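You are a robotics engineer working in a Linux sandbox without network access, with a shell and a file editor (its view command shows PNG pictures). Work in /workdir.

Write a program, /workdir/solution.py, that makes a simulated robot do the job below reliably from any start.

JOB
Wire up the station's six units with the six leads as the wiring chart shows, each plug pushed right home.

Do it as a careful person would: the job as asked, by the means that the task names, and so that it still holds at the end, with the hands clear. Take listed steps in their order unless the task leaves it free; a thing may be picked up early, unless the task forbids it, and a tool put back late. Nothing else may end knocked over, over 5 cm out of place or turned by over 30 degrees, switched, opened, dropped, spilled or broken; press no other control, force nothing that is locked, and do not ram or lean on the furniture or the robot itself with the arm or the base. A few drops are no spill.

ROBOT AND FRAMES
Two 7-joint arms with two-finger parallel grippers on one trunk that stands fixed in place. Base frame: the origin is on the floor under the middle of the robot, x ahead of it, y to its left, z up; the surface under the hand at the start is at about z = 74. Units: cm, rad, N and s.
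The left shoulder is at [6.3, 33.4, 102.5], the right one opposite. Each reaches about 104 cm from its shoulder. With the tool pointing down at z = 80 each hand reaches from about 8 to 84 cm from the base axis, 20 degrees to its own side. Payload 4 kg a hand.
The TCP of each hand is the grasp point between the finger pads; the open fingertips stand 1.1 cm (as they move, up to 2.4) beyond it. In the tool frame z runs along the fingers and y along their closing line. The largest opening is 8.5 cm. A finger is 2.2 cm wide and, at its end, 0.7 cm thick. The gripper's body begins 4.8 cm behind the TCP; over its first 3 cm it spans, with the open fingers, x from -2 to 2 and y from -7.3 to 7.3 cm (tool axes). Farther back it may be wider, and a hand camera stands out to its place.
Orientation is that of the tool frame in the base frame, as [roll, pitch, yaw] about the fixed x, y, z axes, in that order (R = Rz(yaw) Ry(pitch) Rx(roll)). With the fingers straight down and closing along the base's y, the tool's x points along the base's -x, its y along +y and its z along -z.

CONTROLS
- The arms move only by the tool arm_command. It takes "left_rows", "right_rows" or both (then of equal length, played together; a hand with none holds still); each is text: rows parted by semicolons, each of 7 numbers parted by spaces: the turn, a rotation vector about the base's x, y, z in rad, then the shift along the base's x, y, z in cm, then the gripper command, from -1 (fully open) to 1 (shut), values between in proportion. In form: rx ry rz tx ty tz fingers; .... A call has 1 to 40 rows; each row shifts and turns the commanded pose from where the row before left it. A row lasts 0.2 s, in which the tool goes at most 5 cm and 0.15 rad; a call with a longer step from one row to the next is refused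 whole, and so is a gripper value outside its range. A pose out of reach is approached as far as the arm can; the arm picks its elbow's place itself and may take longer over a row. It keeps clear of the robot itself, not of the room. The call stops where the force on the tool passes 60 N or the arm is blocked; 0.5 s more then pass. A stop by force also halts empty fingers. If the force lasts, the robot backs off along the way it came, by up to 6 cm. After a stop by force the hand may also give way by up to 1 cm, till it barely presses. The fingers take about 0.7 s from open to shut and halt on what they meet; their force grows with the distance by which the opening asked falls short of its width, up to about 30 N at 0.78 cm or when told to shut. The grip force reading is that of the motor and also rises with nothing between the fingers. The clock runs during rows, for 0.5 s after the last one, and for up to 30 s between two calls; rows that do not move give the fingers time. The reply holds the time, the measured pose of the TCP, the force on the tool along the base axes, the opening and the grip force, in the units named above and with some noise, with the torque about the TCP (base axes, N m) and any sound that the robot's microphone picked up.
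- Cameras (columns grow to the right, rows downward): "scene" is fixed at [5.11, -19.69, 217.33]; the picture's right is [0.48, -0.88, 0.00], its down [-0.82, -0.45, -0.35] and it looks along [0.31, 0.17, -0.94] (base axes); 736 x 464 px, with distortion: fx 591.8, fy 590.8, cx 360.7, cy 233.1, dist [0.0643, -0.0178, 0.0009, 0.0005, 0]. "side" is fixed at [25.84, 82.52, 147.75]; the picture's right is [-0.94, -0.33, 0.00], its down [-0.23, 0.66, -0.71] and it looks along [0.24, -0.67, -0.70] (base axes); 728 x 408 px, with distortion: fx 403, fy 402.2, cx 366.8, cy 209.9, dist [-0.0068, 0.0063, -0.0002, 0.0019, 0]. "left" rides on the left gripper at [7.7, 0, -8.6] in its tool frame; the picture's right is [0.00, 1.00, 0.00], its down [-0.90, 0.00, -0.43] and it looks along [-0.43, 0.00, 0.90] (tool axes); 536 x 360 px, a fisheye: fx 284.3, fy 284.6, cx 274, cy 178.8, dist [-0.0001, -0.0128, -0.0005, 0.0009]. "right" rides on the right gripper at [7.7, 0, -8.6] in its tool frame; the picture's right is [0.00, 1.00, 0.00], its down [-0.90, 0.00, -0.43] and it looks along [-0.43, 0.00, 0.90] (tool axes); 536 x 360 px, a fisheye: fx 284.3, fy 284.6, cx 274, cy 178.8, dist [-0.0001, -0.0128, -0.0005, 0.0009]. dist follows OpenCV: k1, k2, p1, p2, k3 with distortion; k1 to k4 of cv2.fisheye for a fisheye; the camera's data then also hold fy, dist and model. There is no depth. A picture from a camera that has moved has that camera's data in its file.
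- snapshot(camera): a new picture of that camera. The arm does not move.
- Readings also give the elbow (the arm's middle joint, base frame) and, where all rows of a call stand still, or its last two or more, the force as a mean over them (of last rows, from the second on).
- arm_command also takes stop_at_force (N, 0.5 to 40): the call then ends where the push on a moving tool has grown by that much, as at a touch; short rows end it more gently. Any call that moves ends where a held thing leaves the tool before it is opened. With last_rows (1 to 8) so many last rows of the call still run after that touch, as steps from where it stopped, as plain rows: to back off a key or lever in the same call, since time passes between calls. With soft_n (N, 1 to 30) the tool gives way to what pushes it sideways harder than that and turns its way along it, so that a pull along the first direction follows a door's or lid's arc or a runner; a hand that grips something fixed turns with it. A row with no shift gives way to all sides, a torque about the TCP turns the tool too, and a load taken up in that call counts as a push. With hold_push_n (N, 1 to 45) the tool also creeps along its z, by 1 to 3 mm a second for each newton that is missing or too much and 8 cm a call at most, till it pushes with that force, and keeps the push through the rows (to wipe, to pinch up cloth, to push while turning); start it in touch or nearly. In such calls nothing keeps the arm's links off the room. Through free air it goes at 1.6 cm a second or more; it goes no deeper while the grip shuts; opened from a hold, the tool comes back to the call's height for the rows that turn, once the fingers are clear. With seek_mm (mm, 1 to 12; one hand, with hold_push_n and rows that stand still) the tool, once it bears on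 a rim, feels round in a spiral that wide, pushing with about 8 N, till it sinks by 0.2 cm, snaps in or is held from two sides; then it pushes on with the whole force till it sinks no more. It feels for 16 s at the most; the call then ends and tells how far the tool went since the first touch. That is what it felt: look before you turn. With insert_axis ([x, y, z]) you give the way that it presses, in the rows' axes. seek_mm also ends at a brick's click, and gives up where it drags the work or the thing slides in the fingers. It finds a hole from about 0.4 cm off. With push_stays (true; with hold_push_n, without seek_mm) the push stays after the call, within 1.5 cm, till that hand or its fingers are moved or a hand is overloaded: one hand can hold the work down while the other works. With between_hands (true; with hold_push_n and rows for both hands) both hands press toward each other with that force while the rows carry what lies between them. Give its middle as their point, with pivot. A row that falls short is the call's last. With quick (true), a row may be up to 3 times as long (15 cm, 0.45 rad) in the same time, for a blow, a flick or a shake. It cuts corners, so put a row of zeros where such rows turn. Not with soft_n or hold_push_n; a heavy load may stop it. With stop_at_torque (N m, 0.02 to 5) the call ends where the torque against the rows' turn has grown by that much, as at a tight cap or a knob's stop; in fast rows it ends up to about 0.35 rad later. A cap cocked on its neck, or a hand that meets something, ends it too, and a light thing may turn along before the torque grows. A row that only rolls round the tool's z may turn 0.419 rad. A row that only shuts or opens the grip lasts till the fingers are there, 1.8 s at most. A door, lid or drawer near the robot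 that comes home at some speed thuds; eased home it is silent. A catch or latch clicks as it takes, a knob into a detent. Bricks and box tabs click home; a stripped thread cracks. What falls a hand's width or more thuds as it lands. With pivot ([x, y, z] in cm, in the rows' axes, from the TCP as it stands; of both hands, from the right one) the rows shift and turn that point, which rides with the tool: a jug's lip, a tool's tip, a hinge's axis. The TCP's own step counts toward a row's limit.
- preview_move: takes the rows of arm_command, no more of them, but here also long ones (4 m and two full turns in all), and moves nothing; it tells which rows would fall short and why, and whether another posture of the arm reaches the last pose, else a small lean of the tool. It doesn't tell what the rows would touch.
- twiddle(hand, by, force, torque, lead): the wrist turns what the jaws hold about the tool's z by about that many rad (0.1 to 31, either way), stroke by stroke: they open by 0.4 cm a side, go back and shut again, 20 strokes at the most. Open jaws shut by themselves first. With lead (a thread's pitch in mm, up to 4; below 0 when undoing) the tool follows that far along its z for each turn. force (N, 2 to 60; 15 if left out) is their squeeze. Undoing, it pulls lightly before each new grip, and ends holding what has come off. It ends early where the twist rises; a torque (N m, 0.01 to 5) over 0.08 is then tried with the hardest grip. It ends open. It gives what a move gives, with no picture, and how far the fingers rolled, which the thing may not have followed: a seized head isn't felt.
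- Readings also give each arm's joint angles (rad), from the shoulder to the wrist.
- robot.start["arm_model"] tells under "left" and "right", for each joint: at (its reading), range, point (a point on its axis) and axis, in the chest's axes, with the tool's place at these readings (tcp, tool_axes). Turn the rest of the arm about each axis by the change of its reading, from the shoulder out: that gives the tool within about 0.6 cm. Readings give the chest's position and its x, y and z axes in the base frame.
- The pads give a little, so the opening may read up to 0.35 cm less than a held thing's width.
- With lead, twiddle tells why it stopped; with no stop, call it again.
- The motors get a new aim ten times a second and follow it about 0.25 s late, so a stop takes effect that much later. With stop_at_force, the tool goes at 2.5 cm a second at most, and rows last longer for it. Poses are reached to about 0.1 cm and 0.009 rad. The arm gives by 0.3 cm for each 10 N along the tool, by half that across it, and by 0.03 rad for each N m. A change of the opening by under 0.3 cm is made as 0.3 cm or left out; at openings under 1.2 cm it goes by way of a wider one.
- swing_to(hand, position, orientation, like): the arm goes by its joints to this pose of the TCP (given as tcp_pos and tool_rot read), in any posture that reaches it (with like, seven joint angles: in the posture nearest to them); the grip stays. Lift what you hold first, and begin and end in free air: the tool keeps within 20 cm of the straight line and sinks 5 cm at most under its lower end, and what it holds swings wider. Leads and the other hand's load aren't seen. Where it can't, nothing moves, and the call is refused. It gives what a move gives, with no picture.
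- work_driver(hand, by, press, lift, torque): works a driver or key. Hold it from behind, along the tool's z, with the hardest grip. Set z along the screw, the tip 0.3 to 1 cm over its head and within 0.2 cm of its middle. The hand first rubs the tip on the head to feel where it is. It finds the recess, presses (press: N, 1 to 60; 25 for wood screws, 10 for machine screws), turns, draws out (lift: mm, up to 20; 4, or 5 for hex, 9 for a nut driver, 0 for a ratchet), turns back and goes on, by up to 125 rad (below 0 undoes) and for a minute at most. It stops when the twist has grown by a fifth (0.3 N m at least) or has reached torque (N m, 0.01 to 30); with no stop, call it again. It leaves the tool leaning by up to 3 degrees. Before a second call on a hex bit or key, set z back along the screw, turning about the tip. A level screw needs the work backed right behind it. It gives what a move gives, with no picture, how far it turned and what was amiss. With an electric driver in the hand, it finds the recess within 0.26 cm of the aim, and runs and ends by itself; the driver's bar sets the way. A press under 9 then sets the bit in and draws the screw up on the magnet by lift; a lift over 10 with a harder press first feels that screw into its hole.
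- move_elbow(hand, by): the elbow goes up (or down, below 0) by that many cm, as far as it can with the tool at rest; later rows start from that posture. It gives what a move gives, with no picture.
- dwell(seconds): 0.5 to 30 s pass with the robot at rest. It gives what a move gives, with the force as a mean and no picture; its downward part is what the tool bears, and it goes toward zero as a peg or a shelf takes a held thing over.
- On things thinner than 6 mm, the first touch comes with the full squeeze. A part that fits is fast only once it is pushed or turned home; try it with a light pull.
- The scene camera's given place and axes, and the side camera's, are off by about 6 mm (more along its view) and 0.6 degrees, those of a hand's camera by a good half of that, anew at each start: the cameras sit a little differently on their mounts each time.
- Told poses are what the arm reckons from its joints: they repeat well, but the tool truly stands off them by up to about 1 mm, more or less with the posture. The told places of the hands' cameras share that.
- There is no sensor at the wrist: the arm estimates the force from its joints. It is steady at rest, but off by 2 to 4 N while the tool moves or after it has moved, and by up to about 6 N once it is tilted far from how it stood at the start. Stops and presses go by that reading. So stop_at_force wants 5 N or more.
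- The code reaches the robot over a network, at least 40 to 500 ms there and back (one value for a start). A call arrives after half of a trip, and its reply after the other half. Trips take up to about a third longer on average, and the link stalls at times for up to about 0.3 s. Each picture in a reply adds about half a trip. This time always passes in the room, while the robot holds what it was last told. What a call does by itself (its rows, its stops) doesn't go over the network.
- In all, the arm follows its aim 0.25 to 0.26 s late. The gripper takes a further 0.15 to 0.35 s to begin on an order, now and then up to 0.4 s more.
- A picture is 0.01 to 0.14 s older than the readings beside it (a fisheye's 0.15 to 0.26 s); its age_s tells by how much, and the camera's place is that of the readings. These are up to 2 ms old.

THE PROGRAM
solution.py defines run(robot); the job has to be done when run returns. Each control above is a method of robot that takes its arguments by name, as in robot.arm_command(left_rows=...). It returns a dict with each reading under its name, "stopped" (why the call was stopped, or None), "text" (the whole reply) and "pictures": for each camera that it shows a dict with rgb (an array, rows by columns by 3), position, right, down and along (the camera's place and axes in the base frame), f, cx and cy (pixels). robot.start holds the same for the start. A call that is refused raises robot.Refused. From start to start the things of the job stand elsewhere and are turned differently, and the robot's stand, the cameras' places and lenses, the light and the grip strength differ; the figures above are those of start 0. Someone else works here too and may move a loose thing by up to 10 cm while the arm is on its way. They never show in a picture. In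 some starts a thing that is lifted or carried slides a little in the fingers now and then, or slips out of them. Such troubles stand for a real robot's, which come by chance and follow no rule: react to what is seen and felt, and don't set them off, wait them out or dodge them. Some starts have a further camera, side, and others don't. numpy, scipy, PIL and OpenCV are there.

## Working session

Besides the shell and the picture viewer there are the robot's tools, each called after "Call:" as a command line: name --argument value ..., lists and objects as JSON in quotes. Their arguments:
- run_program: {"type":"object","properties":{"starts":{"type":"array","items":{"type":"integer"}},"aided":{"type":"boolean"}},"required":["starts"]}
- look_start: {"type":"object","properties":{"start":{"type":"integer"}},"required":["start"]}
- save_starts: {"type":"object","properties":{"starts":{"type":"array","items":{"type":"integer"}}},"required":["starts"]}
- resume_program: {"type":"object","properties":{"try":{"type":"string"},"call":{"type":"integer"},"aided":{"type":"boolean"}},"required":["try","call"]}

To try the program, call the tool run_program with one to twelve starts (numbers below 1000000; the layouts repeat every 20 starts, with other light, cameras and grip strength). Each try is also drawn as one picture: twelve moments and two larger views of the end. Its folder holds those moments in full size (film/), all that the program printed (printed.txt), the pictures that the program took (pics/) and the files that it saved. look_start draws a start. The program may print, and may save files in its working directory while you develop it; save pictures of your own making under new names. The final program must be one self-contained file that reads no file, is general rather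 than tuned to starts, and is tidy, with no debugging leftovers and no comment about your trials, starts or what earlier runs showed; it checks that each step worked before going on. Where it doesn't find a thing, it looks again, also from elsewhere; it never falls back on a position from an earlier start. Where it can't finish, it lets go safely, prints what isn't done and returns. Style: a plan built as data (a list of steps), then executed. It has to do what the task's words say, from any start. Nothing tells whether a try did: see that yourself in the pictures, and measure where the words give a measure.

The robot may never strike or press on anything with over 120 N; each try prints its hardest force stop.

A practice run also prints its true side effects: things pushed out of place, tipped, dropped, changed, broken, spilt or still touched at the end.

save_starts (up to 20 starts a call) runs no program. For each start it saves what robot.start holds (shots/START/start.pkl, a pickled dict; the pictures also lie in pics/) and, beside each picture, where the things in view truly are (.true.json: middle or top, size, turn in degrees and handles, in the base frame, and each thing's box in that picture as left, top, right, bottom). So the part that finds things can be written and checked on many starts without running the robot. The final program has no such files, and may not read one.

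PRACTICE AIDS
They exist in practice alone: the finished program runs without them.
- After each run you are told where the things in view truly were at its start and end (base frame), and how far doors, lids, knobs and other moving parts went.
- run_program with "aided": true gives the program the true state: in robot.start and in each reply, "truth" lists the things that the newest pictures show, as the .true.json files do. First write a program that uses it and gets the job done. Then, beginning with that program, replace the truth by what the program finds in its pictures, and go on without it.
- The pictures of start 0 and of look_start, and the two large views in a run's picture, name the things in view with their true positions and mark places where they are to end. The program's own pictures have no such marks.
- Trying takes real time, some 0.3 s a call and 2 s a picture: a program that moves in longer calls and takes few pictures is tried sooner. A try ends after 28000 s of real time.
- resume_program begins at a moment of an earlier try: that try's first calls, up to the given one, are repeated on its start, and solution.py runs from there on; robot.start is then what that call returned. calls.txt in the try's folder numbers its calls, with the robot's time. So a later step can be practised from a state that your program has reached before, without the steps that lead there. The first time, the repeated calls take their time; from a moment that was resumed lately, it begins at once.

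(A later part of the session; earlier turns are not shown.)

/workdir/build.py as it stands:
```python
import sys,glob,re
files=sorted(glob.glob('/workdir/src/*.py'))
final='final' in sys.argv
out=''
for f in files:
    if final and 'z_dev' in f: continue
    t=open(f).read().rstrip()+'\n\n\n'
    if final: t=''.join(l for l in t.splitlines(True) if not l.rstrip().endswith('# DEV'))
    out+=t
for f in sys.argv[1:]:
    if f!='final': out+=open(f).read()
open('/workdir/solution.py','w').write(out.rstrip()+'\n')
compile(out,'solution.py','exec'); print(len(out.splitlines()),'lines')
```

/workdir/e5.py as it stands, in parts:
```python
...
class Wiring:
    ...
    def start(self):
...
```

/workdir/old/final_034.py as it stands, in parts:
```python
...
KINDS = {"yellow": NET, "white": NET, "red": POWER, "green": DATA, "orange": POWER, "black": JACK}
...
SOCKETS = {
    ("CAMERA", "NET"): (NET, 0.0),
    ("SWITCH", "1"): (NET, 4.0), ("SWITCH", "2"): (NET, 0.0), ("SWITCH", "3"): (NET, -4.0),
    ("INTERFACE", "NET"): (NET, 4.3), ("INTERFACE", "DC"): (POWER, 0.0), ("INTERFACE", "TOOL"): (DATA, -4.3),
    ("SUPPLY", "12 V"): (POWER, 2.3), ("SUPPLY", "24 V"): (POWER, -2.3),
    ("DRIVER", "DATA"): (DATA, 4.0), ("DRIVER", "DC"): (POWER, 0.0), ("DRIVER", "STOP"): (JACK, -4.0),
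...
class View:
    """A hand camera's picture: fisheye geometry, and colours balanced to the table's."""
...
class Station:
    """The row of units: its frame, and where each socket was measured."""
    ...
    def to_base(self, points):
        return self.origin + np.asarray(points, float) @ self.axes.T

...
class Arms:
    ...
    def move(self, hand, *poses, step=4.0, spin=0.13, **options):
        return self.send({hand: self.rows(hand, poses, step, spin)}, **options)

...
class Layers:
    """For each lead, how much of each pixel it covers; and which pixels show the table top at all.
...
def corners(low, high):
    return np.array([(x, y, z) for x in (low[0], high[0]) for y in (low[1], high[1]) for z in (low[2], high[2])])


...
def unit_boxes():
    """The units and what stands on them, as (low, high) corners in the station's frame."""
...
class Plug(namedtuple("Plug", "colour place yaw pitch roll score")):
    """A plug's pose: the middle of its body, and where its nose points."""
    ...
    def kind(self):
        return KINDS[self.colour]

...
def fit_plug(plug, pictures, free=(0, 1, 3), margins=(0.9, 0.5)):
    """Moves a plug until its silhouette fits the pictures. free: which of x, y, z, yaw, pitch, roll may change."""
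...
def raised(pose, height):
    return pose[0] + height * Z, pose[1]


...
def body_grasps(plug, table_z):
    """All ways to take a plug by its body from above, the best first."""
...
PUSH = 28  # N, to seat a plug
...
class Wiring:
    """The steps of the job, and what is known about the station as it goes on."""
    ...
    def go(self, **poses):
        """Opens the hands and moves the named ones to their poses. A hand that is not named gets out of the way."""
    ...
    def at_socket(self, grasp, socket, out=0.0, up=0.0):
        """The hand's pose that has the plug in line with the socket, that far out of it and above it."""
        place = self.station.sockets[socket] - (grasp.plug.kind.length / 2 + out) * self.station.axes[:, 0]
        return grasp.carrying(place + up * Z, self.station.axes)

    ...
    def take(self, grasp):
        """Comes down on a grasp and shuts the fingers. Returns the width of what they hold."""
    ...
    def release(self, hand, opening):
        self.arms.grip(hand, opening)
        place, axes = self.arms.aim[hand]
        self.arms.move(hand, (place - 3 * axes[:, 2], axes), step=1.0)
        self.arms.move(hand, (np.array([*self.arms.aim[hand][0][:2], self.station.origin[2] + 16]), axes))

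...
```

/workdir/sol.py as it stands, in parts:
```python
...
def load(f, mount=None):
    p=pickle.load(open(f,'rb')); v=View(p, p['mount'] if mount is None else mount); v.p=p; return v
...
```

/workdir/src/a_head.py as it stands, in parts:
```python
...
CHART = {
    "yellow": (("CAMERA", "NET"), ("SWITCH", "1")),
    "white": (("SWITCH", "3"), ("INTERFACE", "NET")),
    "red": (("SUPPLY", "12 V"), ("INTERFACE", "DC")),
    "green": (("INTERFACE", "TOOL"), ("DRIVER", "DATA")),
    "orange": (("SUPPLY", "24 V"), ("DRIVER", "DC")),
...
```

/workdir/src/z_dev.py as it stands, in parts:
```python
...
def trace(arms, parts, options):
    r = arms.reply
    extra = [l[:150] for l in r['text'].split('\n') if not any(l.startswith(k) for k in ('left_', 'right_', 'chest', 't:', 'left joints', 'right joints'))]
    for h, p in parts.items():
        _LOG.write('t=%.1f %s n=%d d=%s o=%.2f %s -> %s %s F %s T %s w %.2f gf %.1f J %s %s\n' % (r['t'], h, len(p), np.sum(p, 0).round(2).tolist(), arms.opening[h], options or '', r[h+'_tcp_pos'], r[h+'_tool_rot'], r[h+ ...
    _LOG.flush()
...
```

```bash
cd /workdir && python3 - <<'E'
import cv2,numpy as np
d='runs/034_start218/pics/'
ims=[]
for n in ['129_left','163_left','165_left','171_left','191_left','196_left','215_left','217_left','219_left','221_left','223_left','225_left']:
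    im=cv2.imread(d+n+'.png')[::-1,::-1][60:,70:-70].copy()
    im=cv2.resize(im,None,fx=1.07,fy=1.07)
    cv2.putText(im,n,(3,14),0,0.5,(0,255,255),1); ims.append(im)
cv2.imwrite('v.png',np.vstack([np.hstack(ims[i:i+3]) for i in range(0,12,3)]))
E
sed -n 140,200p runs/034_start218/calls.txt | tr '\n' ';'; for r in 007_start0 007_start12 007_start13 020_start15 025_start67; do echo; echo == $r; grep -n -A9 "pop" runs/$r/trace.txt | grep -v "picture" | cut -c1-200 | head -24; done
```

```text
140 263.6 s arm_command;141 263.8 s snapshot;142 264.7 s preview_move;143 268.3 s arm_command;144 270.0 s arm_command;145 272.8 s arm_command;146 274.5 s arm_command;147 276.1 s arm_command;148 277.0 s arm_command;149 277.3 s preview_move;150 280.6 s arm_command;151 283.9 s arm_command;152 285.4 s arm_command;153 289.8 s arm_command;154 290.9 s arm_command;155 292.2 s arm_command;156 293.6 s arm_command;157 294.9 s arm_command;158 298.2 s arm_command;159 298.5 s snapshot;160 299.0 s snapshot;161 301.8 s arm_command;162 302.0 s snapshot;163 303.8 s arm_command;164 304.1 s snapshot;165 304.8 s preview_move;166 307.8 s arm_command;167 309.5 s arm_command;168 310.7 s arm_command;169 313.4 s arm_command;170 314.8 s arm_command;171 318.7 s arm_command;172 319.7 s arm_command;173 325.7 s arm_command;174 328.3 s arm_command;175 329.8 s arm_command;176 333.9 s arm_command;177 335.3 s arm_command;178 336.6 s arm_command;179 337.8 s arm_command;180 339.6 s arm_command;181 339.9 s snapshot;182 341.4 s arm_command;183 341.7 s snapshot;184 343.5 s arm_command;185 343.7 s snapshot;186 345.1 s arm_command;187 345.4 s snapshot;188 347.7 s arm_command;189 348.0 s snapshot;190 351.1 s arm_command;191 351.4 s snapshot;192 353.3 s arm_command;193 353.5 s snapshot;194 356.5 s arm_command;195 356.7 s snapshot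;196 357.2 s snapshot;197 358.8 s arm_command;198 359.1 s snapshot;199 359.5 s snapshot;200 362.6 s arm_command;
== 007_start0
426:t=498.9 left n=3 d=[0.0, 0.0, 0.0, 0.0, 0.0, 10.1] o=1.76  -> [43.02, 27.83, 90.07] [3.14, 0.012, 2.653] F [-1.3, -1.9, 0.9] T [0.32, -0.24, 0.07] w 1.81 gf 0.1 J [-0.6, 0.6, -1.0, 2.0, -2.6, -1.0
427-t=500.5 left n=5 d=[0.01, 0.06, 0.49, 0.78, 6.63, 11.03] o=8.50  -> [43.85, 34.45, 101.09] [-3.138, -0.053, 3.138] F [-1.1, -0.2, -0.3] T [0.02, -0.2, 0.08] w 8.53 gf 0.0 J [-0.8, 0.4, -1.0, 1.7, 
428-t=500.5 right n=5 d=[0.0, 0.05, -0.0, 4.02, 14.55, -2.97] o=8.50  -> [44.01, -37.39, 100.99] [-3.14, -0.051, -3.138] F [0.1, -0.7, 0.3] T [0.18, -0.12, 0.03] w 8.53 gf 0.0 J [-0.9, 0.5, -1.2, 1.7,
431-## red [([-11.3, 28.0], np.float64(-0.49), 0.88), ([-18.5, 55.8], np.float64(1.39), 0.89)]
432-t=502.9 left n=6 d=[0.0, 0.1, 0.0, 6.78, -8.05, -12.07] o=8.50  -> [50.72, 26.35, 89.01] [3.141, -0.152, 3.14] F [-0.5, -1.5, -0.5] T [0.34, 0.03, -0.06] w 8.53 gf 0.0 J [-0.4, 0.8, -0.8, 1.5, -2.
433-t=502.9 right n=6 d=[-0.0, -0.05, 0.0, -4.02, -14.55, 2.97] o=8.50  -> [39.86, -51.96, 103.98] [3.14, -0.005, -3.138] F [0.6, 2.5, 0.3] T [-0.2, 0.17, -0.08] w 8.53 gf 0.0 J [-1.4, 0.5, -1.3, 1.6,
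435-t=504.5 left n=4 d=[-0.0, -0.15, -0.0, -6.52, -8.98, -0.96] o=8.50  -> [44.14, 17.46, 88.11] [3.138, -0.003, 3.138] F [-0.6, -1.2, -0.8] T [0.26, -0.19, -0.07] w 8.53 gf 0.0 J [-0.2, 0.6, -0.8, 1.
--
859:t=987.7 left n=7 d=[0.0, 0.0, -0.0, -0.03, -1.45, 1.6] o=0.00 {'stop_at_force': 10} -> [47.79, 15.99, 78.02] [-3.141, 0.002, 0.864] F [-1.1, -0.9, -0.3] T [0.31, -0.14, 0.11] w 0.32 gf 27.6 J [-0.
860-  spot [-20.   18.8   0.7] yaw 4.28 room 3.6
861-t=993.7 left n=20 d=[0.0, 0.0, 1.57, -6.95, 1.2, 6.4] o=0.00 {'stop_at_force': 10} -> [40.88, 17.18, 84.3] [-3.14, -0.002, 2.435] F [-0.8, -2.0, -1.5] T [0.31, -0.27, 0.1] w 0.32 gf 28.0 J [-0.2, 
863-t=997.6 left n=16 d=[-0.0, -0.0, 0.0, -0.0, -0.0, -7.8] o=0.00 {'stop_at_force': 7} -> [40.89, 17.19, 76.48] [-3.14, -0.003, 2.433] F [-1.9, -1.7, 1.3] T [0.36, -0.26, 0.15] w 0.32 gf 27.6 J [-0.1
864-t=998.8 left n=1 d=[0.0, 0.0, 0.0, 0.0, 0.0, 0.0] o=2.15  -> [40.89, 17.2, 76.5] [-3.14, -0.003, 2.433] F [-1.6, -1.8, 0.9] T [0.36, -0.27, 0.15] w 2.13 gf 0.0 J [-0.1, 0.8, -0.7, 2.0, -2.3, -0.6,
865-t=1000.0 left n=3 d=[0.0, 0.0, 0.0, 0.0, 0.0, 3.0] o=2.15  -> [40.86, 17.25, 79.49] [-3.141, -0.001, 2.433] F [-0.8, -2.1, 0.0] T [0.4, -0.26, -0.05] w 2.13 gf 0.0 J [-0.1, 0.7, -0.8, 2.0, -2.3, -
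866-t=1001.1 left n=3 d=[0.0, 0.0, 0.0, 0.0, 0.0, 10.46] o=2.15  -> [40.88, 17.2, 89.97] [-3.14, -0.001, 2.433] F [-0.9, -1.5, -0.8] T [0.12, -0.28, 0.02] w 2.13 gf 0.1 J [-0.3, 0.6, -1.0, 1.9, -2.6, 
867-t=1003.5 left n=8 d=[0.02, 0.05, 0.71, 1.25, 5.32, 11.03] o=8.50  -> [42.15, 22.53, 101.06] [-3.141, -0.049, 3.14] F [-1.2, -0.5, 0.7] T [0.18, -0.21, 0.08] w 8.53 gf 0.1 J [-0.4, 0.4, -0.9, 1.7, 
868-t=1003.5 right n=8 d=[0.0, 0.05, -0.0, 2.02, 26.55, -2.97] o=8.50  -> [41.87, -25.43, 100.95] [-3.134, -0.046, -3.136] F [-0.3, 0.0, 1.9] T [0.13, -0.1, -0.07] w 8.53 gf 0.1 J [-0.6, 0.4, -1.1, 1.
--
914:t=1057.5 left n=37 d=[0.0, -0.0, -1.23, 14.33, 18.74, 3.3] o=0.00 {'stop_at_force': 10} -> [50.92, 36.42, 79.95] [-3.14, 0.099, -3.14] F [-0.9, -2.6, 0.7] T [0.17, -0.23, 0.24] w 1.40 gf 29.6 J [-
916-  held err [ 0.01  0.02 -0.09] yaw -0.26 pitch -0.00 tilt 90 size [1.5, 1.4, 5.1]
917-t=1059.0 left n=4 d=[-0.0, -0.0, 0.0, -2.0, 0.0, -0.0] o=0.00 {'stop_at_force': 10} -> [48.93, 36.45, 79.96] [-3.14, 0.099, -3.14] F [-0.6, -1.6, 1.1] T [0.11, -0.03, 0.08] w 1.40 gf 30.0 J [-0.8,
918-  spot [-21.   16.9   0.7] yaw 2.30 room 4.5
919-t=1071.5 left n=30 d=[-0.0, 0.0, 2.3, -12.45, -21.6, 4.7] o=0.00 {'stop_at_force': 10} -> [36.45, 14.96, 84.64] [-3.138, 0.1, -0.843] F [-1.2, -1.5, -0.3] T [0.32, -0.21, -0.04] w 1.40 gf 30.0 J [
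921-t=1075.5 left n=16 d=[0.0, -0.0, 0.0, -0.0, 0.0, -7.8] o=0.00 {'stop_at_force': 7} -> [36.42, 14.96, 76.81] [-3.138, 0.101, -0.845] F [-0.8, -1.1, 0.1] T [0.15, -0.03, 0.2] w 1.40 gf 29.9 J [0.5, 

== 007_start12
362:t=477.5 left n=19 d=[0.0, 0.0, -0.0, -7.46, -0.41, 1.6] o=0.00 {'stop_at_force': 10} -> [53.77, 3.32, 77.96] [-3.141, 0.005, 3.091] F [2.7, 1.4, -0.7] T [-0.08, 0.22, -0.01] w 0.28 gf 25.8 J [0.2,
363-  spot [-12.   22.8   0.7] yaw 1.74 room 4.3
364-t=483.5 left n=17 d=[-0.0, 0.0, -1.29, 0.17, 6.76, 6.4] o=0.00 {'stop_at_force': 10} -> [53.94, 10.12, 84.26] [3.141, 0.002, 1.794] F [1.3, -1.0, 0.4] T [0.01, -0.1, 0.12] w 0.28 gf 25.6 J [-0.1, 
366-t=487.9 left n=16 d=[0.0, -0.0, -0.0, -0.0, 0.0, -7.8] o=0.00 {'stop_at_force': 7} -> [53.92, 10.13, 76.42] [3.141, 0.001, 1.798] F [0.5, 0.9, 0.5] T [-0.24, -0.12, 0.08] w 0.28 gf 25.6 J [-0.1, 1
367-t=489.2 left n=1 d=[0.0, 0.0, 0.0, 0.0, 0.0, 0.0] o=1.66  -> [53.92, 10.13, 76.42] [3.141, 0.001, 1.796] F [0.6, 1.0, 0.6] T [-0.24, -0.11, 0.08] w 1.68 gf 0.3 J [-0.1, 1.1, -1.0, 1.5, -2.1, -1.1,
368-t=490.6 left n=3 d=[0.0, 0.0, 0.0, 0.0, 0.0, 3.0] o=1.66  -> [53.93, 10.11, 79.44] [3.14, 0.001, 1.798] F [1.8, 0.4, -2.5] T [-0.08, 0.01, -0.1] w 1.68 gf 0.0 J [-0.1, 1.1, -1.0, 1.5, -2.2, -1.1, 
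369-t=492.0 left n=3 d=[0.0, 0.0, 0.0, 0.0, 0.0, 10.44] o=1.66  -> [53.95, 10.09, 89.9] [3.14, 0.001, 1.798] F [1.1, 0.9, -1.7] T [-0.21, -0.07, 0.08] w 1.68 gf 0.0 J [-0.1, 0.9, -1.1, 1.4, -2.3, -1.3
370-t=495.2 left n=12 d=[0.03, 0.04, 1.35, -2.2, -2.65, 11.03] o=8.50  -> [51.76, 7.47, 100.93] [-3.142, -0.045, -3.138] F [2.1, 1.0, -0.9] T [-0.29, 0.18, -0.16] w 8.53 gf 0.2 J [0.1, 0.7, -0.9, 1.2,
371-t=495.2 right n=12 d=[-0.0, 0.05, 0.0, 11.87, 11.48, -3.01] o=8.50  -> [51.9, -40.53, 101.0] [-3.141, -0.047, 3.14] F [-1.7, 0.1, -1.7] T [-0.18, -0.44, -0.08] w 8.53 gf 0.0 J [-0.7, 0.6, -1.0, 1.
--
531:t=663.1 left n=19 d=[0.0, 0.0, -0.0, -7.43, -0.33, 1.6] o=0.00 {'stop_at_force': 10} -> [53.64, 3.37, 78.25] [-3.14, 0.351, 3.056] F [0.5, 0.8, -1.5] T [-0.07, -0.16, -0.1] w 0.20 gf 27.6 J [0.3, 
532-  spot [-13.   23.9   0.7] yaw 1.80 room 4.5
533-t=669.6 left n=17 d=[0.0, -0.0, -1.26, -1.09, 7.94, 6.4] o=0.00 {'stop_at_force': 10} -> [52.46, 11.25, 84.58] [-3.137, 0.351, 1.8] F [0.7, -0.2, -0.8] T [-0.2, -0.07, 0.06] w 0.20 gf 28.0 J [-0.4
535-t=674.0 left n=16 d=[-0.0, 0.0, 0.0, 0.0, 0.0, -7.8] o=0.00 {'stop_at_force': 7} -> [52.47, 11.29, 76.74] [-3.137, 0.351, 1.801] F [-0.2, -0.1, 0.9] T [-0.04, -0.17, 0.03] w 0.20 gf 28.0 J [-0.4, 
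536-t=675.8 left n=1 d=[0.0, 0.0, 0.0, 0.0, 0.0, 0.0] o=1.73  -> [52.51, 11.24, 76.75] [-3.137, 0.351, 1.801] F [-0.1, -0.1, 0.7] T [-0.09, -0.14, 0.04] w 1.72 gf 0.0 J [-0.4, 1.1, -1.1, 1.8, -2.0, -0
537-t=677.1 left n=3 d=[0.0, 0.0, 0.0, -0.23, 1.0, 2.82] o=1.73  -> [52.27, 12.35, 79.59] [-3.137, 0.351, 1.801] F [-0.1, -0.6, -1.1] T [0.0, -0.34, -0.05] w 1.72 gf 0.0 J [-0.4, 1.1, -1.2, 1.8, -2.1,
538-t=678.5 left n=3 d=[0.0, 0.0, 0.0, 0.0, 0.0, 10.39] o=1.73  -> [52.29, 12.19, 90.05] [-3.14, 0.351, 1.801] F [0.9, -1.6, -2.9] T [-0.18, -0.23, 0.01] w 1.72 gf 0.1 J [-0.5, 1.0, -1.3, 1.7, -2.3, -
539-t=681.7 left n=12 d=[0.27, 0.34, 1.33, -0.57, -4.78, 11.03] o=8.50  -> [51.72, 7.51, 100.95] [-3.137, -0.049, -3.133] F [1.0, 0.3, -1.0] T [-0.15, 0.06, 0.02] w 8.53 gf 0.1 J [0.1, 0.7, -0.9, 1.2,
540-t=681.7 right n=12 d=[-0.0, 0.05, 0.0, 11.87, 11.48, -3.01] o=8.50  -> [51.93, -40.56, 101.04] [3.138, -0.052, -3.135] F [0.0, -1.1, -1.4] T [0.03, -0.12, -0.08] w 8.53 gf 0.0 J [-0.7, 0.6, -1.0, 
--
1243:t=1448.0 left n=19 d=[0.0, -0.0, 0.0, -6.85, 2.13, 1.6] o=0.00 {'stop_at_force': 10} -> [51.69, 4.17, 77.94] [3.142, 0.0, 2.353] F [0.4, -0.4, -0.5] T [0.15, -0.13, -0.07] w 0.32 gf 27.5 J [0.1, 
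1244-  spot [-14.   22.8   0.7] yaw 1.14 room 4.7
1245-t=1454.4 left n=21 d=[0.0, 0.0, 1.8, 3.44, -3.36, 6.4] o=0.00 {'stop_at_force': 10} -> [55.15, 0.74, 84.37] [-3.138, 0.002, -2.133] F [0.5, 0.4, -1.9] T [-0.07, -0.15, -0.03] w 0.32 gf 27.6 J [0.
1247-t=1458.7 left n=16 d=[-0.0, -0.0, -0.0, -0.0, -0.0, -7.8] o=0.00 {'stop_at_force': 7} -> [55.11, 0.78, 76.4] [3.141, 0.002, -2.135] F [-0.5, 0.8, 2.0] T [-0.22, -0.29, 0.11] w 0.32 gf 27.7 J [0.3

== 007_start13
245:t=271.2 right n=20 d=[0.0, 0.0, 0.0, -7.66, 0.03, 1.6] o=0.00 {'stop_at_force': 10} -> [65.71, 0.04, 77.86] [-3.138, -0.023, -2.932] F [0.0, -0.6, 1.6] T [0.16, 0.17, 0.1] w 0.28 gf 27.4 J [0.3, 1
246-  SETBACK the lead caught or slipped
247-t=272.1 right n=2 d=[0.0, 0.0, 0.0, 0.0, 0.0, -0.98] o=0.00 {'stop_at_force': 6} -> [65.66, 0.1, 76.73] [-3.136, -0.024, -2.93] F [-1.6, -2.2, 1.5] T [0.42, 0.1, 0.07] w 0.28 gf 27.8 J [0.3, 1.3, 
248-t=273.3 right n=1 d=[0.0, 0.0, 0.0, 0.0, 0.0, 0.0] o=1.28  -> [65.76, 0.05, 76.8] [-3.137, -0.023, -2.936] F [0.9, -2.5, -0.2] T [0.35, 0.19, 0.04] w 1.27 gf 0.1 J [0.3, 1.3, -0.8, 0.7, -2.4, -1.4
249-t=274.6 right n=4 d=[0.0, 0.0, 0.0, 0.07, 0.02, 3.0] o=1.28  -> [65.85, 0.11, 79.8] [-3.137, -0.023, -2.936] F [0.1, -2.6, -1.1] T [0.41, 0.06, -0.11] w 1.27 gf 0.0 J [0.3, 1.3, -0.8, 0.6, -2.4, -
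250-t=275.8 right n=3 d=[0.0, 0.0, 0.0, 0.0, 0.0, 10.1] o=1.28  -> [65.78, 0.02, 89.91] [-3.138, -0.023, -2.936] F [0.0, -1.2, -1.9] T [0.0, -0.08, 0.01] w 1.27 gf 0.5 J [0.4, 1.2, -0.8, 0.5, -2.4, -1
251-t=278.5 left n=10 d=[-0.0, 0.05, 0.0, 16.88, -29.45, -2.99] o=8.50  -> [56.91, 22.51, 101.09] [3.14, -0.056, -3.138] F [-0.3, -0.2, 1.1] T [0.06, -0.12, 0.01] w 8.53 gf 0.2 J [-0.2, 0.7, -0.9, 1.2
252-t=278.5 right n=10 d=[0.0, 0.03, -0.21, -8.87, -25.52, 11.03] o=8.50  -> [56.92, -25.49, 100.85] [-3.14, -0.049, 3.14] F [-2.1, -3.9, 1.0] T [0.62, -0.12, 0.0] w 8.53 gf 0.1 J [-0.3, 0.7, -0.9, 1.
--
1056:t=1030.9 left n=5 d=[0.0, 0.0, 0.0, 0.0, 0.0, -2.26] o=0.00 {'stop_at_force': 6} -> [68.22, 9.99, 79.13] [3.14, 0.625, 2.955] F [-6.0, 2.5, 1.0] T [0.14, -0.2, 0.4] w 1.52 gf 30.4 J [0.1, 0.9, -0
1057-t=1032.5 left n=1 d=[0.0, 0.0, 0.0, 0.0, 0.0, 0.0] o=2.52  -> [68.2, 9.98, 79.15] [3.14, 0.626, 2.955] F [-1.5, -1.2, -0.6] T [0.17, -0.24, 0.34] w 2.48 gf 0.2 J [0.1, 0.9, -0.5, 1.7, -1.4, -0.4,
1058-t=1033.6 left n=3 d=[0.0, 0.0, 0.0, -1.73, 0.32, 2.43] o=2.52  -> [66.65, 10.17, 81.53] [3.14, 0.626, 2.955] F [-0.7, -0.4, -0.2] T [0.22, -0.08, 0.34] w 2.48 gf 0.0 J [0.1, 0.8, -0.5, 1.8, -1.4,
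1059-t=1035.5 left n=3 d=[0.0, 0.0, 0.0, 0.0, 0.0, 8.42] o=2.52  -> [66.6, 10.12, 89.86] [3.14, 0.626, 2.955] F [-1.8, -0.4, 1.0] T [0.01, 0.06, 0.38] w 2.48 gf 0.0 J [0.1, 0.7, -0.6, 1.7, -1.8, -0.5,
1060-t=1038.1 left n=9 d=[0.06, 0.67, 0.18, -9.62, 12.24, 11.03] o=8.50  -> [57.02, 22.39, 100.92] [-3.14, -0.042, 3.14] F [0.5, 0.4, 1.7] T [-0.01, -0.03, 0.15] w 8.53 gf 0.1 J [-0.3, 0.8, -1.0, 1.2,
1061-t=1038.1 right n=9 d=[-0.0, 0.05, 0.0, 16.9, 26.55, -2.99] o=8.50  -> [56.77, -25.51, 101.14] [3.138, -0.054, 3.14] F [-1.2, 0.7, -0.7] T [-0.19, -0.19, 0.0] w 8.49 gf 0.1 J [-0.3, 0.7, -1.0, 1.2
1064-## white [([-2.6, 2.8], np.float64(0.13), 0.88)]
1065-t=1042.5 left n=9 d=[0.0, -0.23, -0.0, 12.24, -21.21, -9.4] o=8.50  -> [69.32, 1.15, 91.63] [3.142, 0.188, 3.14] F [-2.0, -1.5, -0.1] T [0.12, -0.25, 0.23] w 8.53 gf 0.1 J [0.3, 1.1, -0.8, 0.7, -

== 020_start15
166:t=249.5 left n=9 d=[-0.0, -0.0, 0.0, -4.09, 1.42, -0.04] o=0.00 {'stop_at_force': 7} -> [52.13, 33.25, 77.82] [3.141, -0.005, 2.581] F [-1.5, 0.4, -0.4] T [-0.04, -0.19, -0.01] w 0.24 gf 36.6 J [-
167-  SETBACK Setback('the lead caught or slipped') 
168-t=250.8 left n=2 d=[0.0, 0.0, 0.0, 0.0, 0.0, -0.95] o=0.00 {'stop_at_force': 7} -> [52.16, 33.32, 76.85] [3.14, 0.0, 2.581] F [0.1, 0.0, 1.5] T [-0.01, -0.11, 0.05] w 0.24 gf 36.8 J [-0.5, 0.9, -0
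169-t=252.2 left n=1 d=[0.0, 0.0, 0.0, 0.0, 0.0, 0.0] o=1.24  -> [52.16, 33.33, 76.88] [3.14, 0.0, 2.581] F [0.1, 0.1, 1.5] T [-0.01, -0.11, 0.06] w 1.24 gf 0.1 J [-0.5, 0.9, -0.8, 1.8, -2.3, -0.8, -0
170-t=254.1 left n=4 d=[0.0, 0.0, 0.0, 0.01, -0.01, 3.0] o=1.24  -> [52.17, 33.32, 79.89] [3.14, 0.002, 2.581] F [-0.8, -0.2, -1.7] T [0.07, -0.17, -0.01] w 1.24 gf 0.1 J [-0.5, 0.9, -0.8, 1.8, -2.3, 
171-t=255.7 left n=3 d=[0.0, 0.0, 0.0, 0.0, 0.0, 10.1] o=1.24  -> [52.14, 33.28, 90.0] [3.14, 0.002, 2.581] F [-0.1, 0.1, -0.9] T [0.06, -0.04, 0.18] w 1.24 gf 0.0 J [-0.6, 0.7, -1.0, 1.7, -2.5, -1.1,
172-t=257.8 left n=6 d=[-0.0, -0.0, 0.56, 17.33, -6.68, 0.4] o=8.50  -> [69.55, 26.62, 90.36] [3.138, 0.005, -3.138] F [-0.3, -0.5, -0.5] T [0.06, -0.09, 0.02] w 8.53 gf 0.2 J [-0.2, 1.0, -0.7, 0.9, -
173-t=257.8 right n=6 d=[0.0, 0.0, 0.0, 0.0, 0.0, 0.0] o=8.50  -> [40.0, -52.03, 103.95] [3.138, -0.012, 3.138] F [1.0, -0.7, 0.4] T [0.09, 0.0, -0.11] w 8.53 gf 0.1 J [-1.2, 0.4, -1.0, 1.6, -2.8, -1.
175-  seated ('SWITCH', '1') 0.72 [-1.71 -0.88  0.  ] err [2.18 0.96 3.27] yaw 0.24 pitch 0.00 tilt 90 size [1.5, 1.4, 5.1]

== 025_start67
774:t=1076.1 left n=11 d=[-0.02, 0.04, -1.19, -5.27, 22.09, 11.03] o=8.50  -> [31.74, 28.73, 100.91] [3.137, -0.04, -3.133] F [0.3, -0.9, 1.6] T [0.18, 0.03, -0.04] w 8.51 gf 0.1 J [-1.2, 0.4, -1.7, 2
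775:t=1076.1 right n=11 d=[-0.0, 0.05, 0.01, -7.72, 20.58, -3.05] o=8.50  -> [32.16, -31.5, 100.94] [-3.141, -0.051, -3.135] F [-0.4, -0.7, 0.0] T [0.04, 0.13, 0.04] w 8.51 gf 0.1 J [-1.3, 0.3, -1.7, 
778-## red [([-7.4, 11.6], -0.39, 0.9)]
779-t=1080.8 left n=9 d=[-0.0, 0.1, 0.0, 17.83, -18.31, -12.07] o=8.50  -> [49.62, 10.38, 88.79] [3.131, -0.145, -3.133] F [-1.9, -1.4, 1.0] T [0.33, -0.41, -0.25] w 8.51 gf 0.0 J [-0.1, 0.9, -1.0, 1.
780-t=1080.8 right n=9 d=[0.0, -0.05, -0.01, 7.72, -20.58, 3.05] o=8.50  -> [39.88, -52.07, 104.03] [-3.14, -0.005, 3.141] F [1.4, -0.7, -0.4] T [-0.05, 0.47, 0.04] w 8.51 gf 0.1 J [-1.4, 0.6, -1.4, 1
782-t=1083.2 left n=4 d=[0.0, -0.15, 0.0, -6.6, -9.13, -0.96] o=8.50  -> [42.95, 1.34, 87.86] [3.135, 0.007, -3.131] F [0.0, -1.8, 0.9] T [0.4, -0.01, -0.12] w 8.51 gf 0.1 J [0.2, 0.8, -1.0, 1.6, -2.4
783-t=1083.2 right n=4 d=[0.0, -0.0, -0.0, 0.0, 0.0, 0.0] o=8.50  -> [39.87, -52.07, 104.03] [-3.14, -0.005, 3.141] F [-0.4, -0.1, -0.3] T [-0.05, 0.26, 0.07] w 8.51 gf 0.1 J [-1.4, 0.6, -1.4, 1.6, -2
--
806:t=1115.9 left n=3 d=[0.0, 0.0, 0.0, 0.0, 0.0, 10.1] o=1.77  -> [36.25, 13.58, 90.0] [3.138, 0.01, 2.975] F [-0.8, -2.2, 1.5] T [0.32, -0.2, -0.18] w 1.79 gf 0.2 J [-0.2, 0.6, -1.2, 2.0, -2.4, -1.0
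807-t=1118.6 left n=9 d=[-0.0, 0.01, 0.17, 17.96, 23.04, 0.42] o=8.50  -> [54.23, 36.64, 90.32] [-3.14, -0.004, -3.136] F [-0.9, -0.3, 0.9] T [0.11, -0.26, -0.11] w 8.51 gf 0.0 J [-0.7, 0.8, -1.1, 1.6
808-t=1118.6 right n=9 d=[0.0, -0.0, -0.0, 0.0, 0.0, 0.0] o=8.50  -> [39.9, -52.04, 104.03] [-3.14, -0.005, 3.141] F [0.3, -0.6, -0.1] T [0.01, 0.34, -0.05] w 8.51 gf 0.0 J [-1.4, 0.6, -1.4, 1.6, -2.6
810-  seated ('CAMERA', 'NET') 0.95 [ 0.17 -0.03  0.  ] 
811-t=1121.0 left n=4 d=[0.0, -0.0, 0.0, 0.03, -9.97, -0.0] o=8.50  -> [54.23, 26.58, 90.32] [-3.141, -0.004, -3.136] F [-1.8, 0.0, 1.7] T [0.1, -0.22, -0.11] w 8.51 gf 0.1 J [-0.5, 0.8, -1.1, 1.6, -2
812-t=1121.0 right n=4 d=[-0.0, 0.0, 0.0, 0.0, 0.0, 0.0] o=8.50  -> [39.88, -52.07, 104.03] [-3.14, -0.005, 3.141] F [0.4, -0.9, -0.3] T [0.02, 0.37, -0.03] w 8.51 gf 0.0 J [-1.4, 0.6, -1.4, 1.6, -2.6
814-  seated ('SWITCH', '1') 0.94 [ 0.16 -0.01  0.  ] 
815-t=1123.5 left n=3 d=[0.0, 0.0, 0.0, 0.04, -7.99, -0.02] o=8.50  -> [54.26, 18.57, 90.32] [-3.14, -0.004, -3.138] F [-0.1, -3.0, 0.8] T [0.45, -0.06, -0.04] w 8.51 gf 0.0 J [-0.3, 0.8, -1.1, 1.5, -
```

View /workdir/v.png

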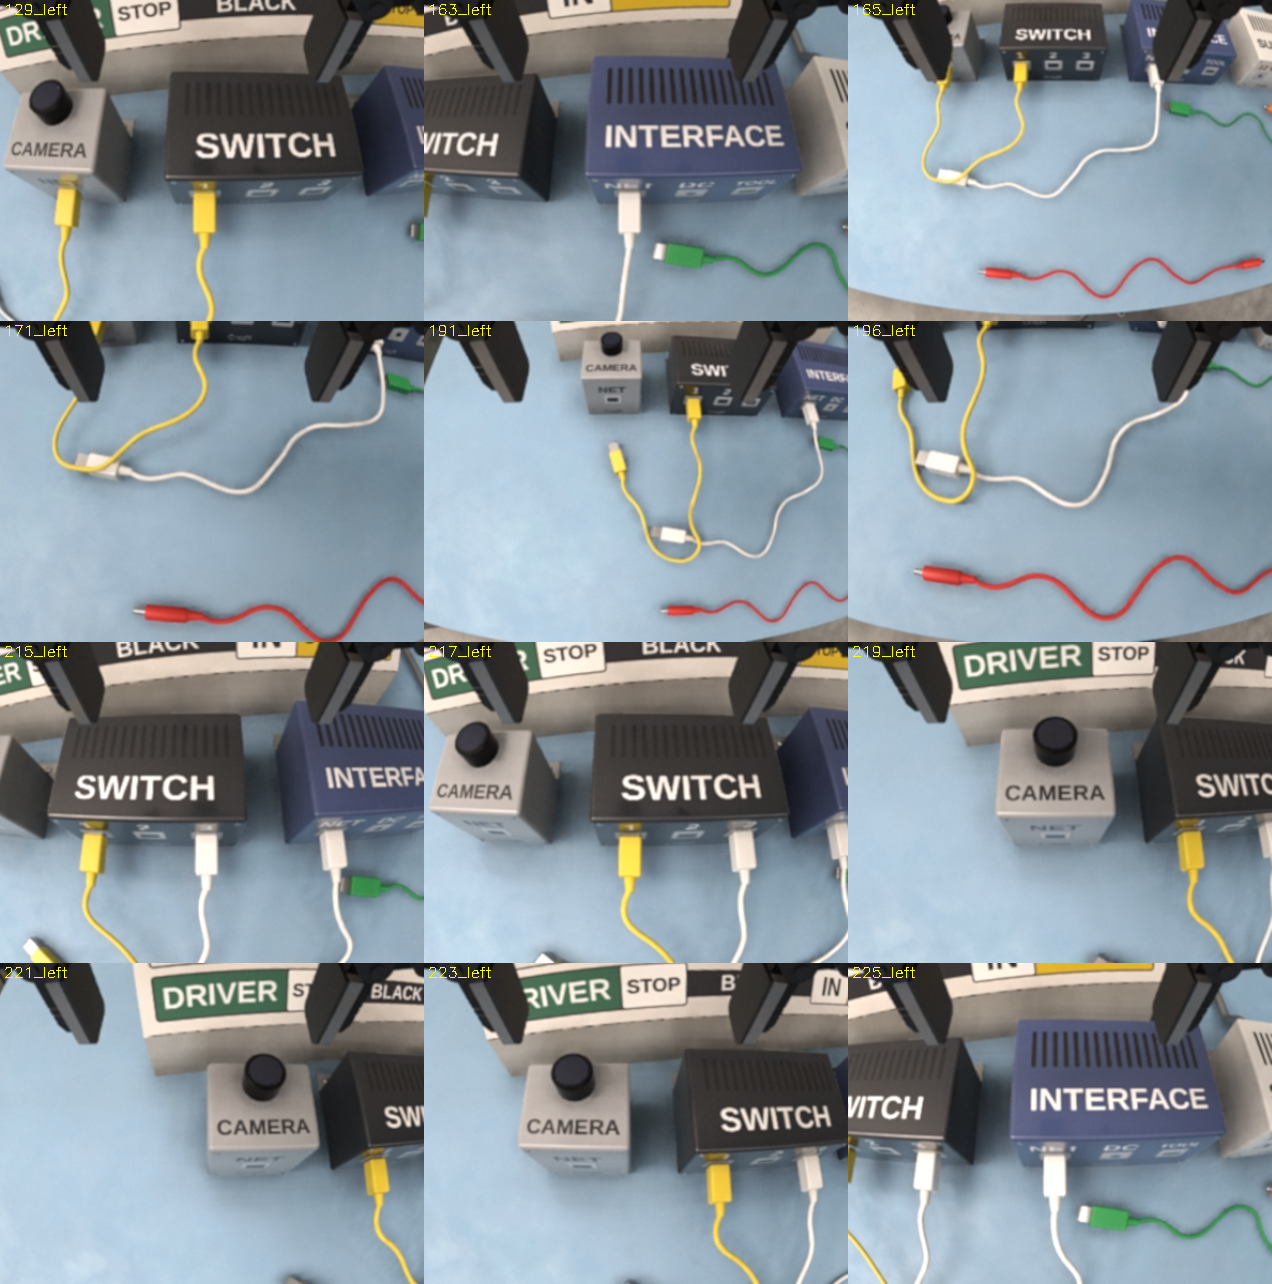

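```bash
cd /workdir && cat > t33.py <<'E'
import json,cv2
src=open('old/final_034.py').read(); exec(src)
st=Station(66.8,-1.5,0.0,74.0)
def view(n):
    j=json.load(open('runs/034_start218/pics/%s.json'%n)); j['rgb']=cv2.imread('runs/034_start218/pics/%s.png'%n)[...,::-1]
    return View(j)
for n,colour,s in (('100_left','yellow',('CAMERA','NET')),('129_left','yellow',('SWITCH','1')),('217_left','yellow',('SWITCH','1')),('504_left','yellow',('SWITCH','1')),('502_left','yellow',('SWITCH','1')),('549_left','yellow',('CAMERA','NET')),('551_left','yellow',('SWITCH','1')),('553_left','white',('SWITCH','3')),('555_left','white',('INTERFACE','NET'))):
    v=view(n); L=Layers(v,st,[st.to_base(corners(*b)) for b in unit_boxes()])
    home=Plug(colour,st.sockets[s]-1.4*X,0.,0.,0.,0.)
    p=fit_plug(home,[L]); print(n,s,(p.place-home.place).round(3),round(p.yaw,3),round(p.score,2),v.place.round(1))
E
python3 t33.py
cat > e15.py <<'E'
def run(robot):
    robot.start["arm_model"] = ARM_MODEL
    w = Wiring(robot)
    w.station = Station(66.8, -1.5, 0.0, 74.0)
    w.seated = set(SOCKETS) - {("SWITCH", "2")}
    for colour, socket, hand in (("yellow", ("SWITCH", "1"), "left"), ("orange", ("DRIVER", "DC"), "right")):
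        plug = Plug(colour, w.station.sockets[socket] - KINDS[colour].length / 2 * X, 0.0, 0.0, 0.0, 1.0)
        grasp = body_grasps(plug, plug.place[2] - plug.kind.height / 2 - 0.2)[0]._replace(hand=hand)
        w.go(**{hand: raised(grasp.pose, 12)})
        print(colour, 'width', w.take(grasp), repr(w.arms.sounds))
        w.arms.move(hand, w.at_socket(grasp, socket, -3.3), step=0.25, stop_at_force=PUSH)
        print(' pressed', repr(w.arms.sounds), w.arms.reply[hand + '_ft_force'])
        w.release(hand, grasp.opening)
    w.go()
    print(repr(w.arms.sounds))
E
cat e14.py | head -30; python3 - <<'E'
import pickle
s=pickle.load(open('/workdir/shots/18/start.pkl','rb'))
open('/workdir/e15.py','a').write('\n\nARM_MODEL = %r\n'%({h:{'point':[list(map(float,p)) for p in s['arm_model'][h]['point']]} for h in ('left','right')},))
E
python3 build.py final e15.py
```

```text
100_left ('CAMERA', 'NET') [-0.226  0.112  0.   ] -0.006 0.94 [61.6 36.7 99. ]
129_left ('SWITCH', '1') [-0.193  0.113  0.   ] -0.008 0.94 [61.6 26.6 99.1]
217_left ('SWITCH', '1') [-0.369  0.154  0.   ] -0.02 0.94 [61.5 26.7 99.1]
504_left ('SWITCH', '1') [-0.34   0.624  0.   ] 0.01 0.82 [61.6  9.5 99. ]
502_left ('SWITCH', '1') [-0.221  0.431  0.   ] -0.003 0.86 [61.6 18.7 99.1]
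549_left ('CAMERA', 'NET') [-0.231  0.098  0.   ] -0.003 0.95 [61.6 36.7 99. ]
551_left ('SWITCH', '1') [-0.391  0.037  0.   ] 0.02 0.94 [61.6 26.6 99.1]
553_left ('SWITCH', '3') [-0.282  0.126  0.   ] -0.013 0.92 [61.6 18.6 99. ]
555_left ('INTERFACE', 'NET') [-0.277  0.103  0.   ] -0.0 0.92 [61.6  9.5 99.1]
CASES = {194.1: ((56.76628720468206, -1.4060745115883277, 0.0005718942427598286, 73.98001039875679), {'left': [-0.03422, -0.31405, -0.15788, 0.00163, -0.00591, 0.00172], 'right': [0.16356, -0.18565, -0.51766, 0.00173, -0.00398, 0.00482]}, {('CAMERA', 'NET')}, 'yellow'), 780.7: ((71.60213177653254, -6.503247170209641, 0.0015919351941702502, 73.99414622327772), {'left': [0.00604, 0.23696, -0.06443, -0.00172, 0.00198, -0.00043], 'right': [-0.24107, -0.03139, -0.11792, 0.00069, -0.00554, 0.00493]}, {('SWITCH', '3'), ('DRIVER', 'DATA'), ('SWITCH', '1'), ('DRIVER', 'DC'), ('STOP LAMP', 'IN'), ('INTERFACE', 'TOOL'), ('INTERFACE', 'NET'), ('SUPPLY', '24 V'), ('CAMERA', 'NET')}, 'black')}
def run(robot):
    w = Wiring(robot)
    t = robot.start['t']
    st, mount, seated, colour = CASES[min(CASES, key=lambda k: abs(k - t))]
    w.station = Station(*st)
    w.arms.mount = {k: np.array(v) for k, v in mount.items()}
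    w.seated = seated
    try: w.attempt(w.connect, colour)
    except TimeUp: print('TIME UP')
    print(w.seated, w.arms.reply['t'])
1544 lines
```

Call:
resume_program --try "034_start218" --call 520

```text
start 218: the program ran to its end; ended at 992 s after 20 calls; force stops 0; side effects: none; picture: runs/035_start218/film.png
truly, at the start (base frame, cm): yellow lead middle [57.0, 15.0, 74.3]; yellow plug middle [59.0, 31.2, 74.7], turned -7.0 degrees; yellow plug middle [55.1, -1.1, 74.7], turned 173.0 degrees; white lead middle [60.7, 32.8, 74.3]; white plug middle [59.6, 49.0, 74.7], turned 5.0 degrees; white plug middle [62.2, 16.6, 74.7], turned -175.0 degrees; red lead middle [40.9, 12.8, 74.2]; red plug middle [41.8, 28.6, 74.6], turned -2.0 degrees; red plug middle [40.5, -3.3, 74.6], turned 178.0 degrees; green lead middle [59.2, -10.5, 74.2]; green plug middle [62.5, 5.0, 74.5], turned -12.0 degrees; green plug middle [55.8, -26.2, 74.5], turned 168.0 degrees; orange lead middle [58.1, -28.3, 74.2]; orange plug middle [62.7, -13.0, 74.6], turned -17.0 degrees; orange plug middle [53.5, -43.6, 74.6], turned 163.0 degrees; black lead middle [45.2, -27.0, 74.2]
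truly, at the end (base frame, cm): yellow lead middle [57.3, 29.1, 77.3]; yellow plug middle [65.6, 36.5, 78.0], turned -90.0 degrees; yellow plug middle [65.5, 26.5, 78.0], turned -90.0 degrees; white lead middle [57.8, 16.6, 76.5]; white plug middle [65.5, 18.5, 78.0], turned -91.0 degrees; white plug middle [65.5, 9.3, 78.0], turned -90.0 degrees; red lead middle [57.0, -1.4, 76.7]; red plug middle [65.3, 5.0, 78.0], turned -90.0 degrees; red plug middle [65.3, -8.7, 78.0], turned -90.0 degrees; green lead middle [58.8, -10.9, 77.0]; green plug middle [65.2, 0.7, 78.0], turned -90.0 degrees; green plug middle [65.2, -22.5, 78.0], turned -91.0 degrees; orange lead middle [57.1, -21.2, 76.4]; orange plug middle [65.3, -13.3, 78.0], turned -90.0 degrees; orange plug middle [65.2, -26.5, 77.9], turned -89.0 degrees; black lead middle [56.7, -37.0, 76.6]
yellow width 1.53 ''
 pressed '' [-3.8, 1.2, 1.0]
orange width 1.16 ''
 pressed '' [0.5, -0.9, 0.6]
''
```

```bash
cd /workdir && cp old/final_034.py solution.py && cat > t34.py <<'E'
import glob,re,numpy as np,collections
exec(open('src/a_head.py').read())
col={s:c for c,ss in CHART.items() for s in ss}
first=collections.defaultdict(list); diff=collections.defaultdict(list); rel=[]
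rows=[]
for f in sorted(glob.glob('runs/02[4-8]*/trace.txt')+glob.glob('runs/032*/trace.txt')):
    seen={}
    for l in open(f):
        m=re.match(r"\s+seated (\(.*?\)) ([\d.]+) \[\s*(\S+)\s+(\S+)",l)
        if m and float(m[2])>0.55 and abs(float(m[3]))<1:
            s=eval(m[1]); seen.setdefault(s,[]).append((float(m[3]),float(m[2])))
    if len(seen)<12: continue
    for s,v in seen.items():
        first[col[s]].append(v[0][0]); 
        if len(v)>1: diff[col[s]].append(v[-1][0]-v[0][0])
        rows.append((v[-1][0],v[0][0],f,s,v))
for c in CHART:
    a=np.array(first[c]); d=np.array(diff[c])
    print(c,len(a),'first',np.percentile(a,[0,1,5,50,95,100]).round(2),'diff',np.percentile(d,[0,1,5,50,95,100]).round(2))
for r in sorted(rows)[:14]: print(r[2][5:-10],r[3],r[4])
print()
for r in sorted(rows,key=lambda r:r[0]-r[1])[:12]: print(r[2][5:-10],r[3],r[4])
E
python3 t34.py
```

```text
yellow 114 first [-0.64 -0.5   0.    0.1   0.16  0.21] diff [-0.15 -0.06 -0.05  0.    0.06  0.7 ]
white 114 first [-0.66 -0.6  -0.23  0.08  0.16  0.26] diff [-0.15 -0.08 -0.06  0.    0.31  0.82]
red 114 first [-0.13  0.05  0.1   0.18  0.26  0.34] diff [-0.11 -0.08 -0.06  0.    0.07  0.25]
green 114 first [0.03 0.04 0.06 0.12 0.18 0.27] diff [-0.12 -0.12 -0.06 -0.01  0.04  0.11]
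orange 114 first [-0.38 -0.25  0.1   0.19  0.26  0.33] diff [-0.15 -0.1  -0.07 -0.01  0.05  0.57]
black 114 first [-0.01  0.    0.04  0.12  0.2   0.24] diff [-0.09 -0.09 -0.05  0.    0.06  0.16]
025_start67 ('INTERFACE', 'NET') [(0.04, 0.94), (-0.06, 0.93), (-0.11, 0.93)]
032_start142 ('SWITCH', '3') [(-0.08, 0.93), (-0.07, 0.94)]
027_start70 ('INTERFACE', 'NET') [(0.02, 0.94), (-0.04, 0.94)]
028_start91 ('CAMERA', 'NET') [(-0.01, 0.95), (-0.03, 0.95)]
032_start152 ('SWITCH', '3') [(-0.01, 0.93), (-0.03, 0.93)]
026_start67 ('STOP LAMP', 'IN') [(-0.0, 0.88), (-0.02, 0.89)]
028_start91 ('SWITCH', '1') [(0.01, 0.95), (-0.02, 0.95)]
025_start67 ('STOP LAMP', 'IN') [(0.02, 0.89), (-0.0, 0.9), (-0.02, 0.89)]
027_start102 ('INTERFACE', 'NET') [(0.05, 0.94), (-0.0, 0.93)]
026_start67 ('DRIVER', 'STOP') [(-0.01, 0.87), (0.01, 0.88)]
025_start67 ('DRIVER', 'DATA') [(0.03, 0.94), (0.03, 0.94), (0.01, 0.95)]
025_start55 ('INTERFACE', 'NET') [(0.04, 0.95), (0.01, 0.94)]
028_start63 ('SWITCH', '3') [(0.04, 0.94), (0.01, 0.94)]
028_start64 ('INTERFACE', 'NET') [(0.04, 0.94), (0.01, 0.94)]

025_start55 ('SUPPLY', '24 V') [(0.33, 0.94), (0.18, 0.94)]
025_start67 ('INTERFACE', 'NET') [(0.04, 0.94), (-0.06, 0.93), (-0.11, 0.93)]
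027_start97 ('SWITCH', '1') [(0.16, 0.94), (0.01, 0.94)]
026_start71 ('INTERFACE', 'TOOL') [(0.27, 0.94), (0.15, 0.94)]
032_start145 ('INTERFACE', 'TOOL') [(0.27, 0.94), (0.15, 0.94)]
026_start71 ('SUPPLY', '12 V') [(0.34, 0.95), (0.23, 0.95)]
025_start59 ('DRIVER', 'DC') [(0.25, 0.93), (0.15, 0.93)]
025_start56 ('SUPPLY', '24 V') [(0.23, 0.95), (0.14, 0.94)]
026_start87 ('INTERFACE', 'TOOL') [(0.12, 0.94), (0.03, 0.95)]
028_start105 ('STOP LAMP', 'IN') [(0.15, 0.9), (0.06, 0.9)]
032_start147 ('SUPPLY', '24 V') [(0.21, 0.95), (0.12, 0.94)]
032_start159 ('STOP LAMP', 'IN') [(0.12, 0.88), (0.03, 0.88)]
```

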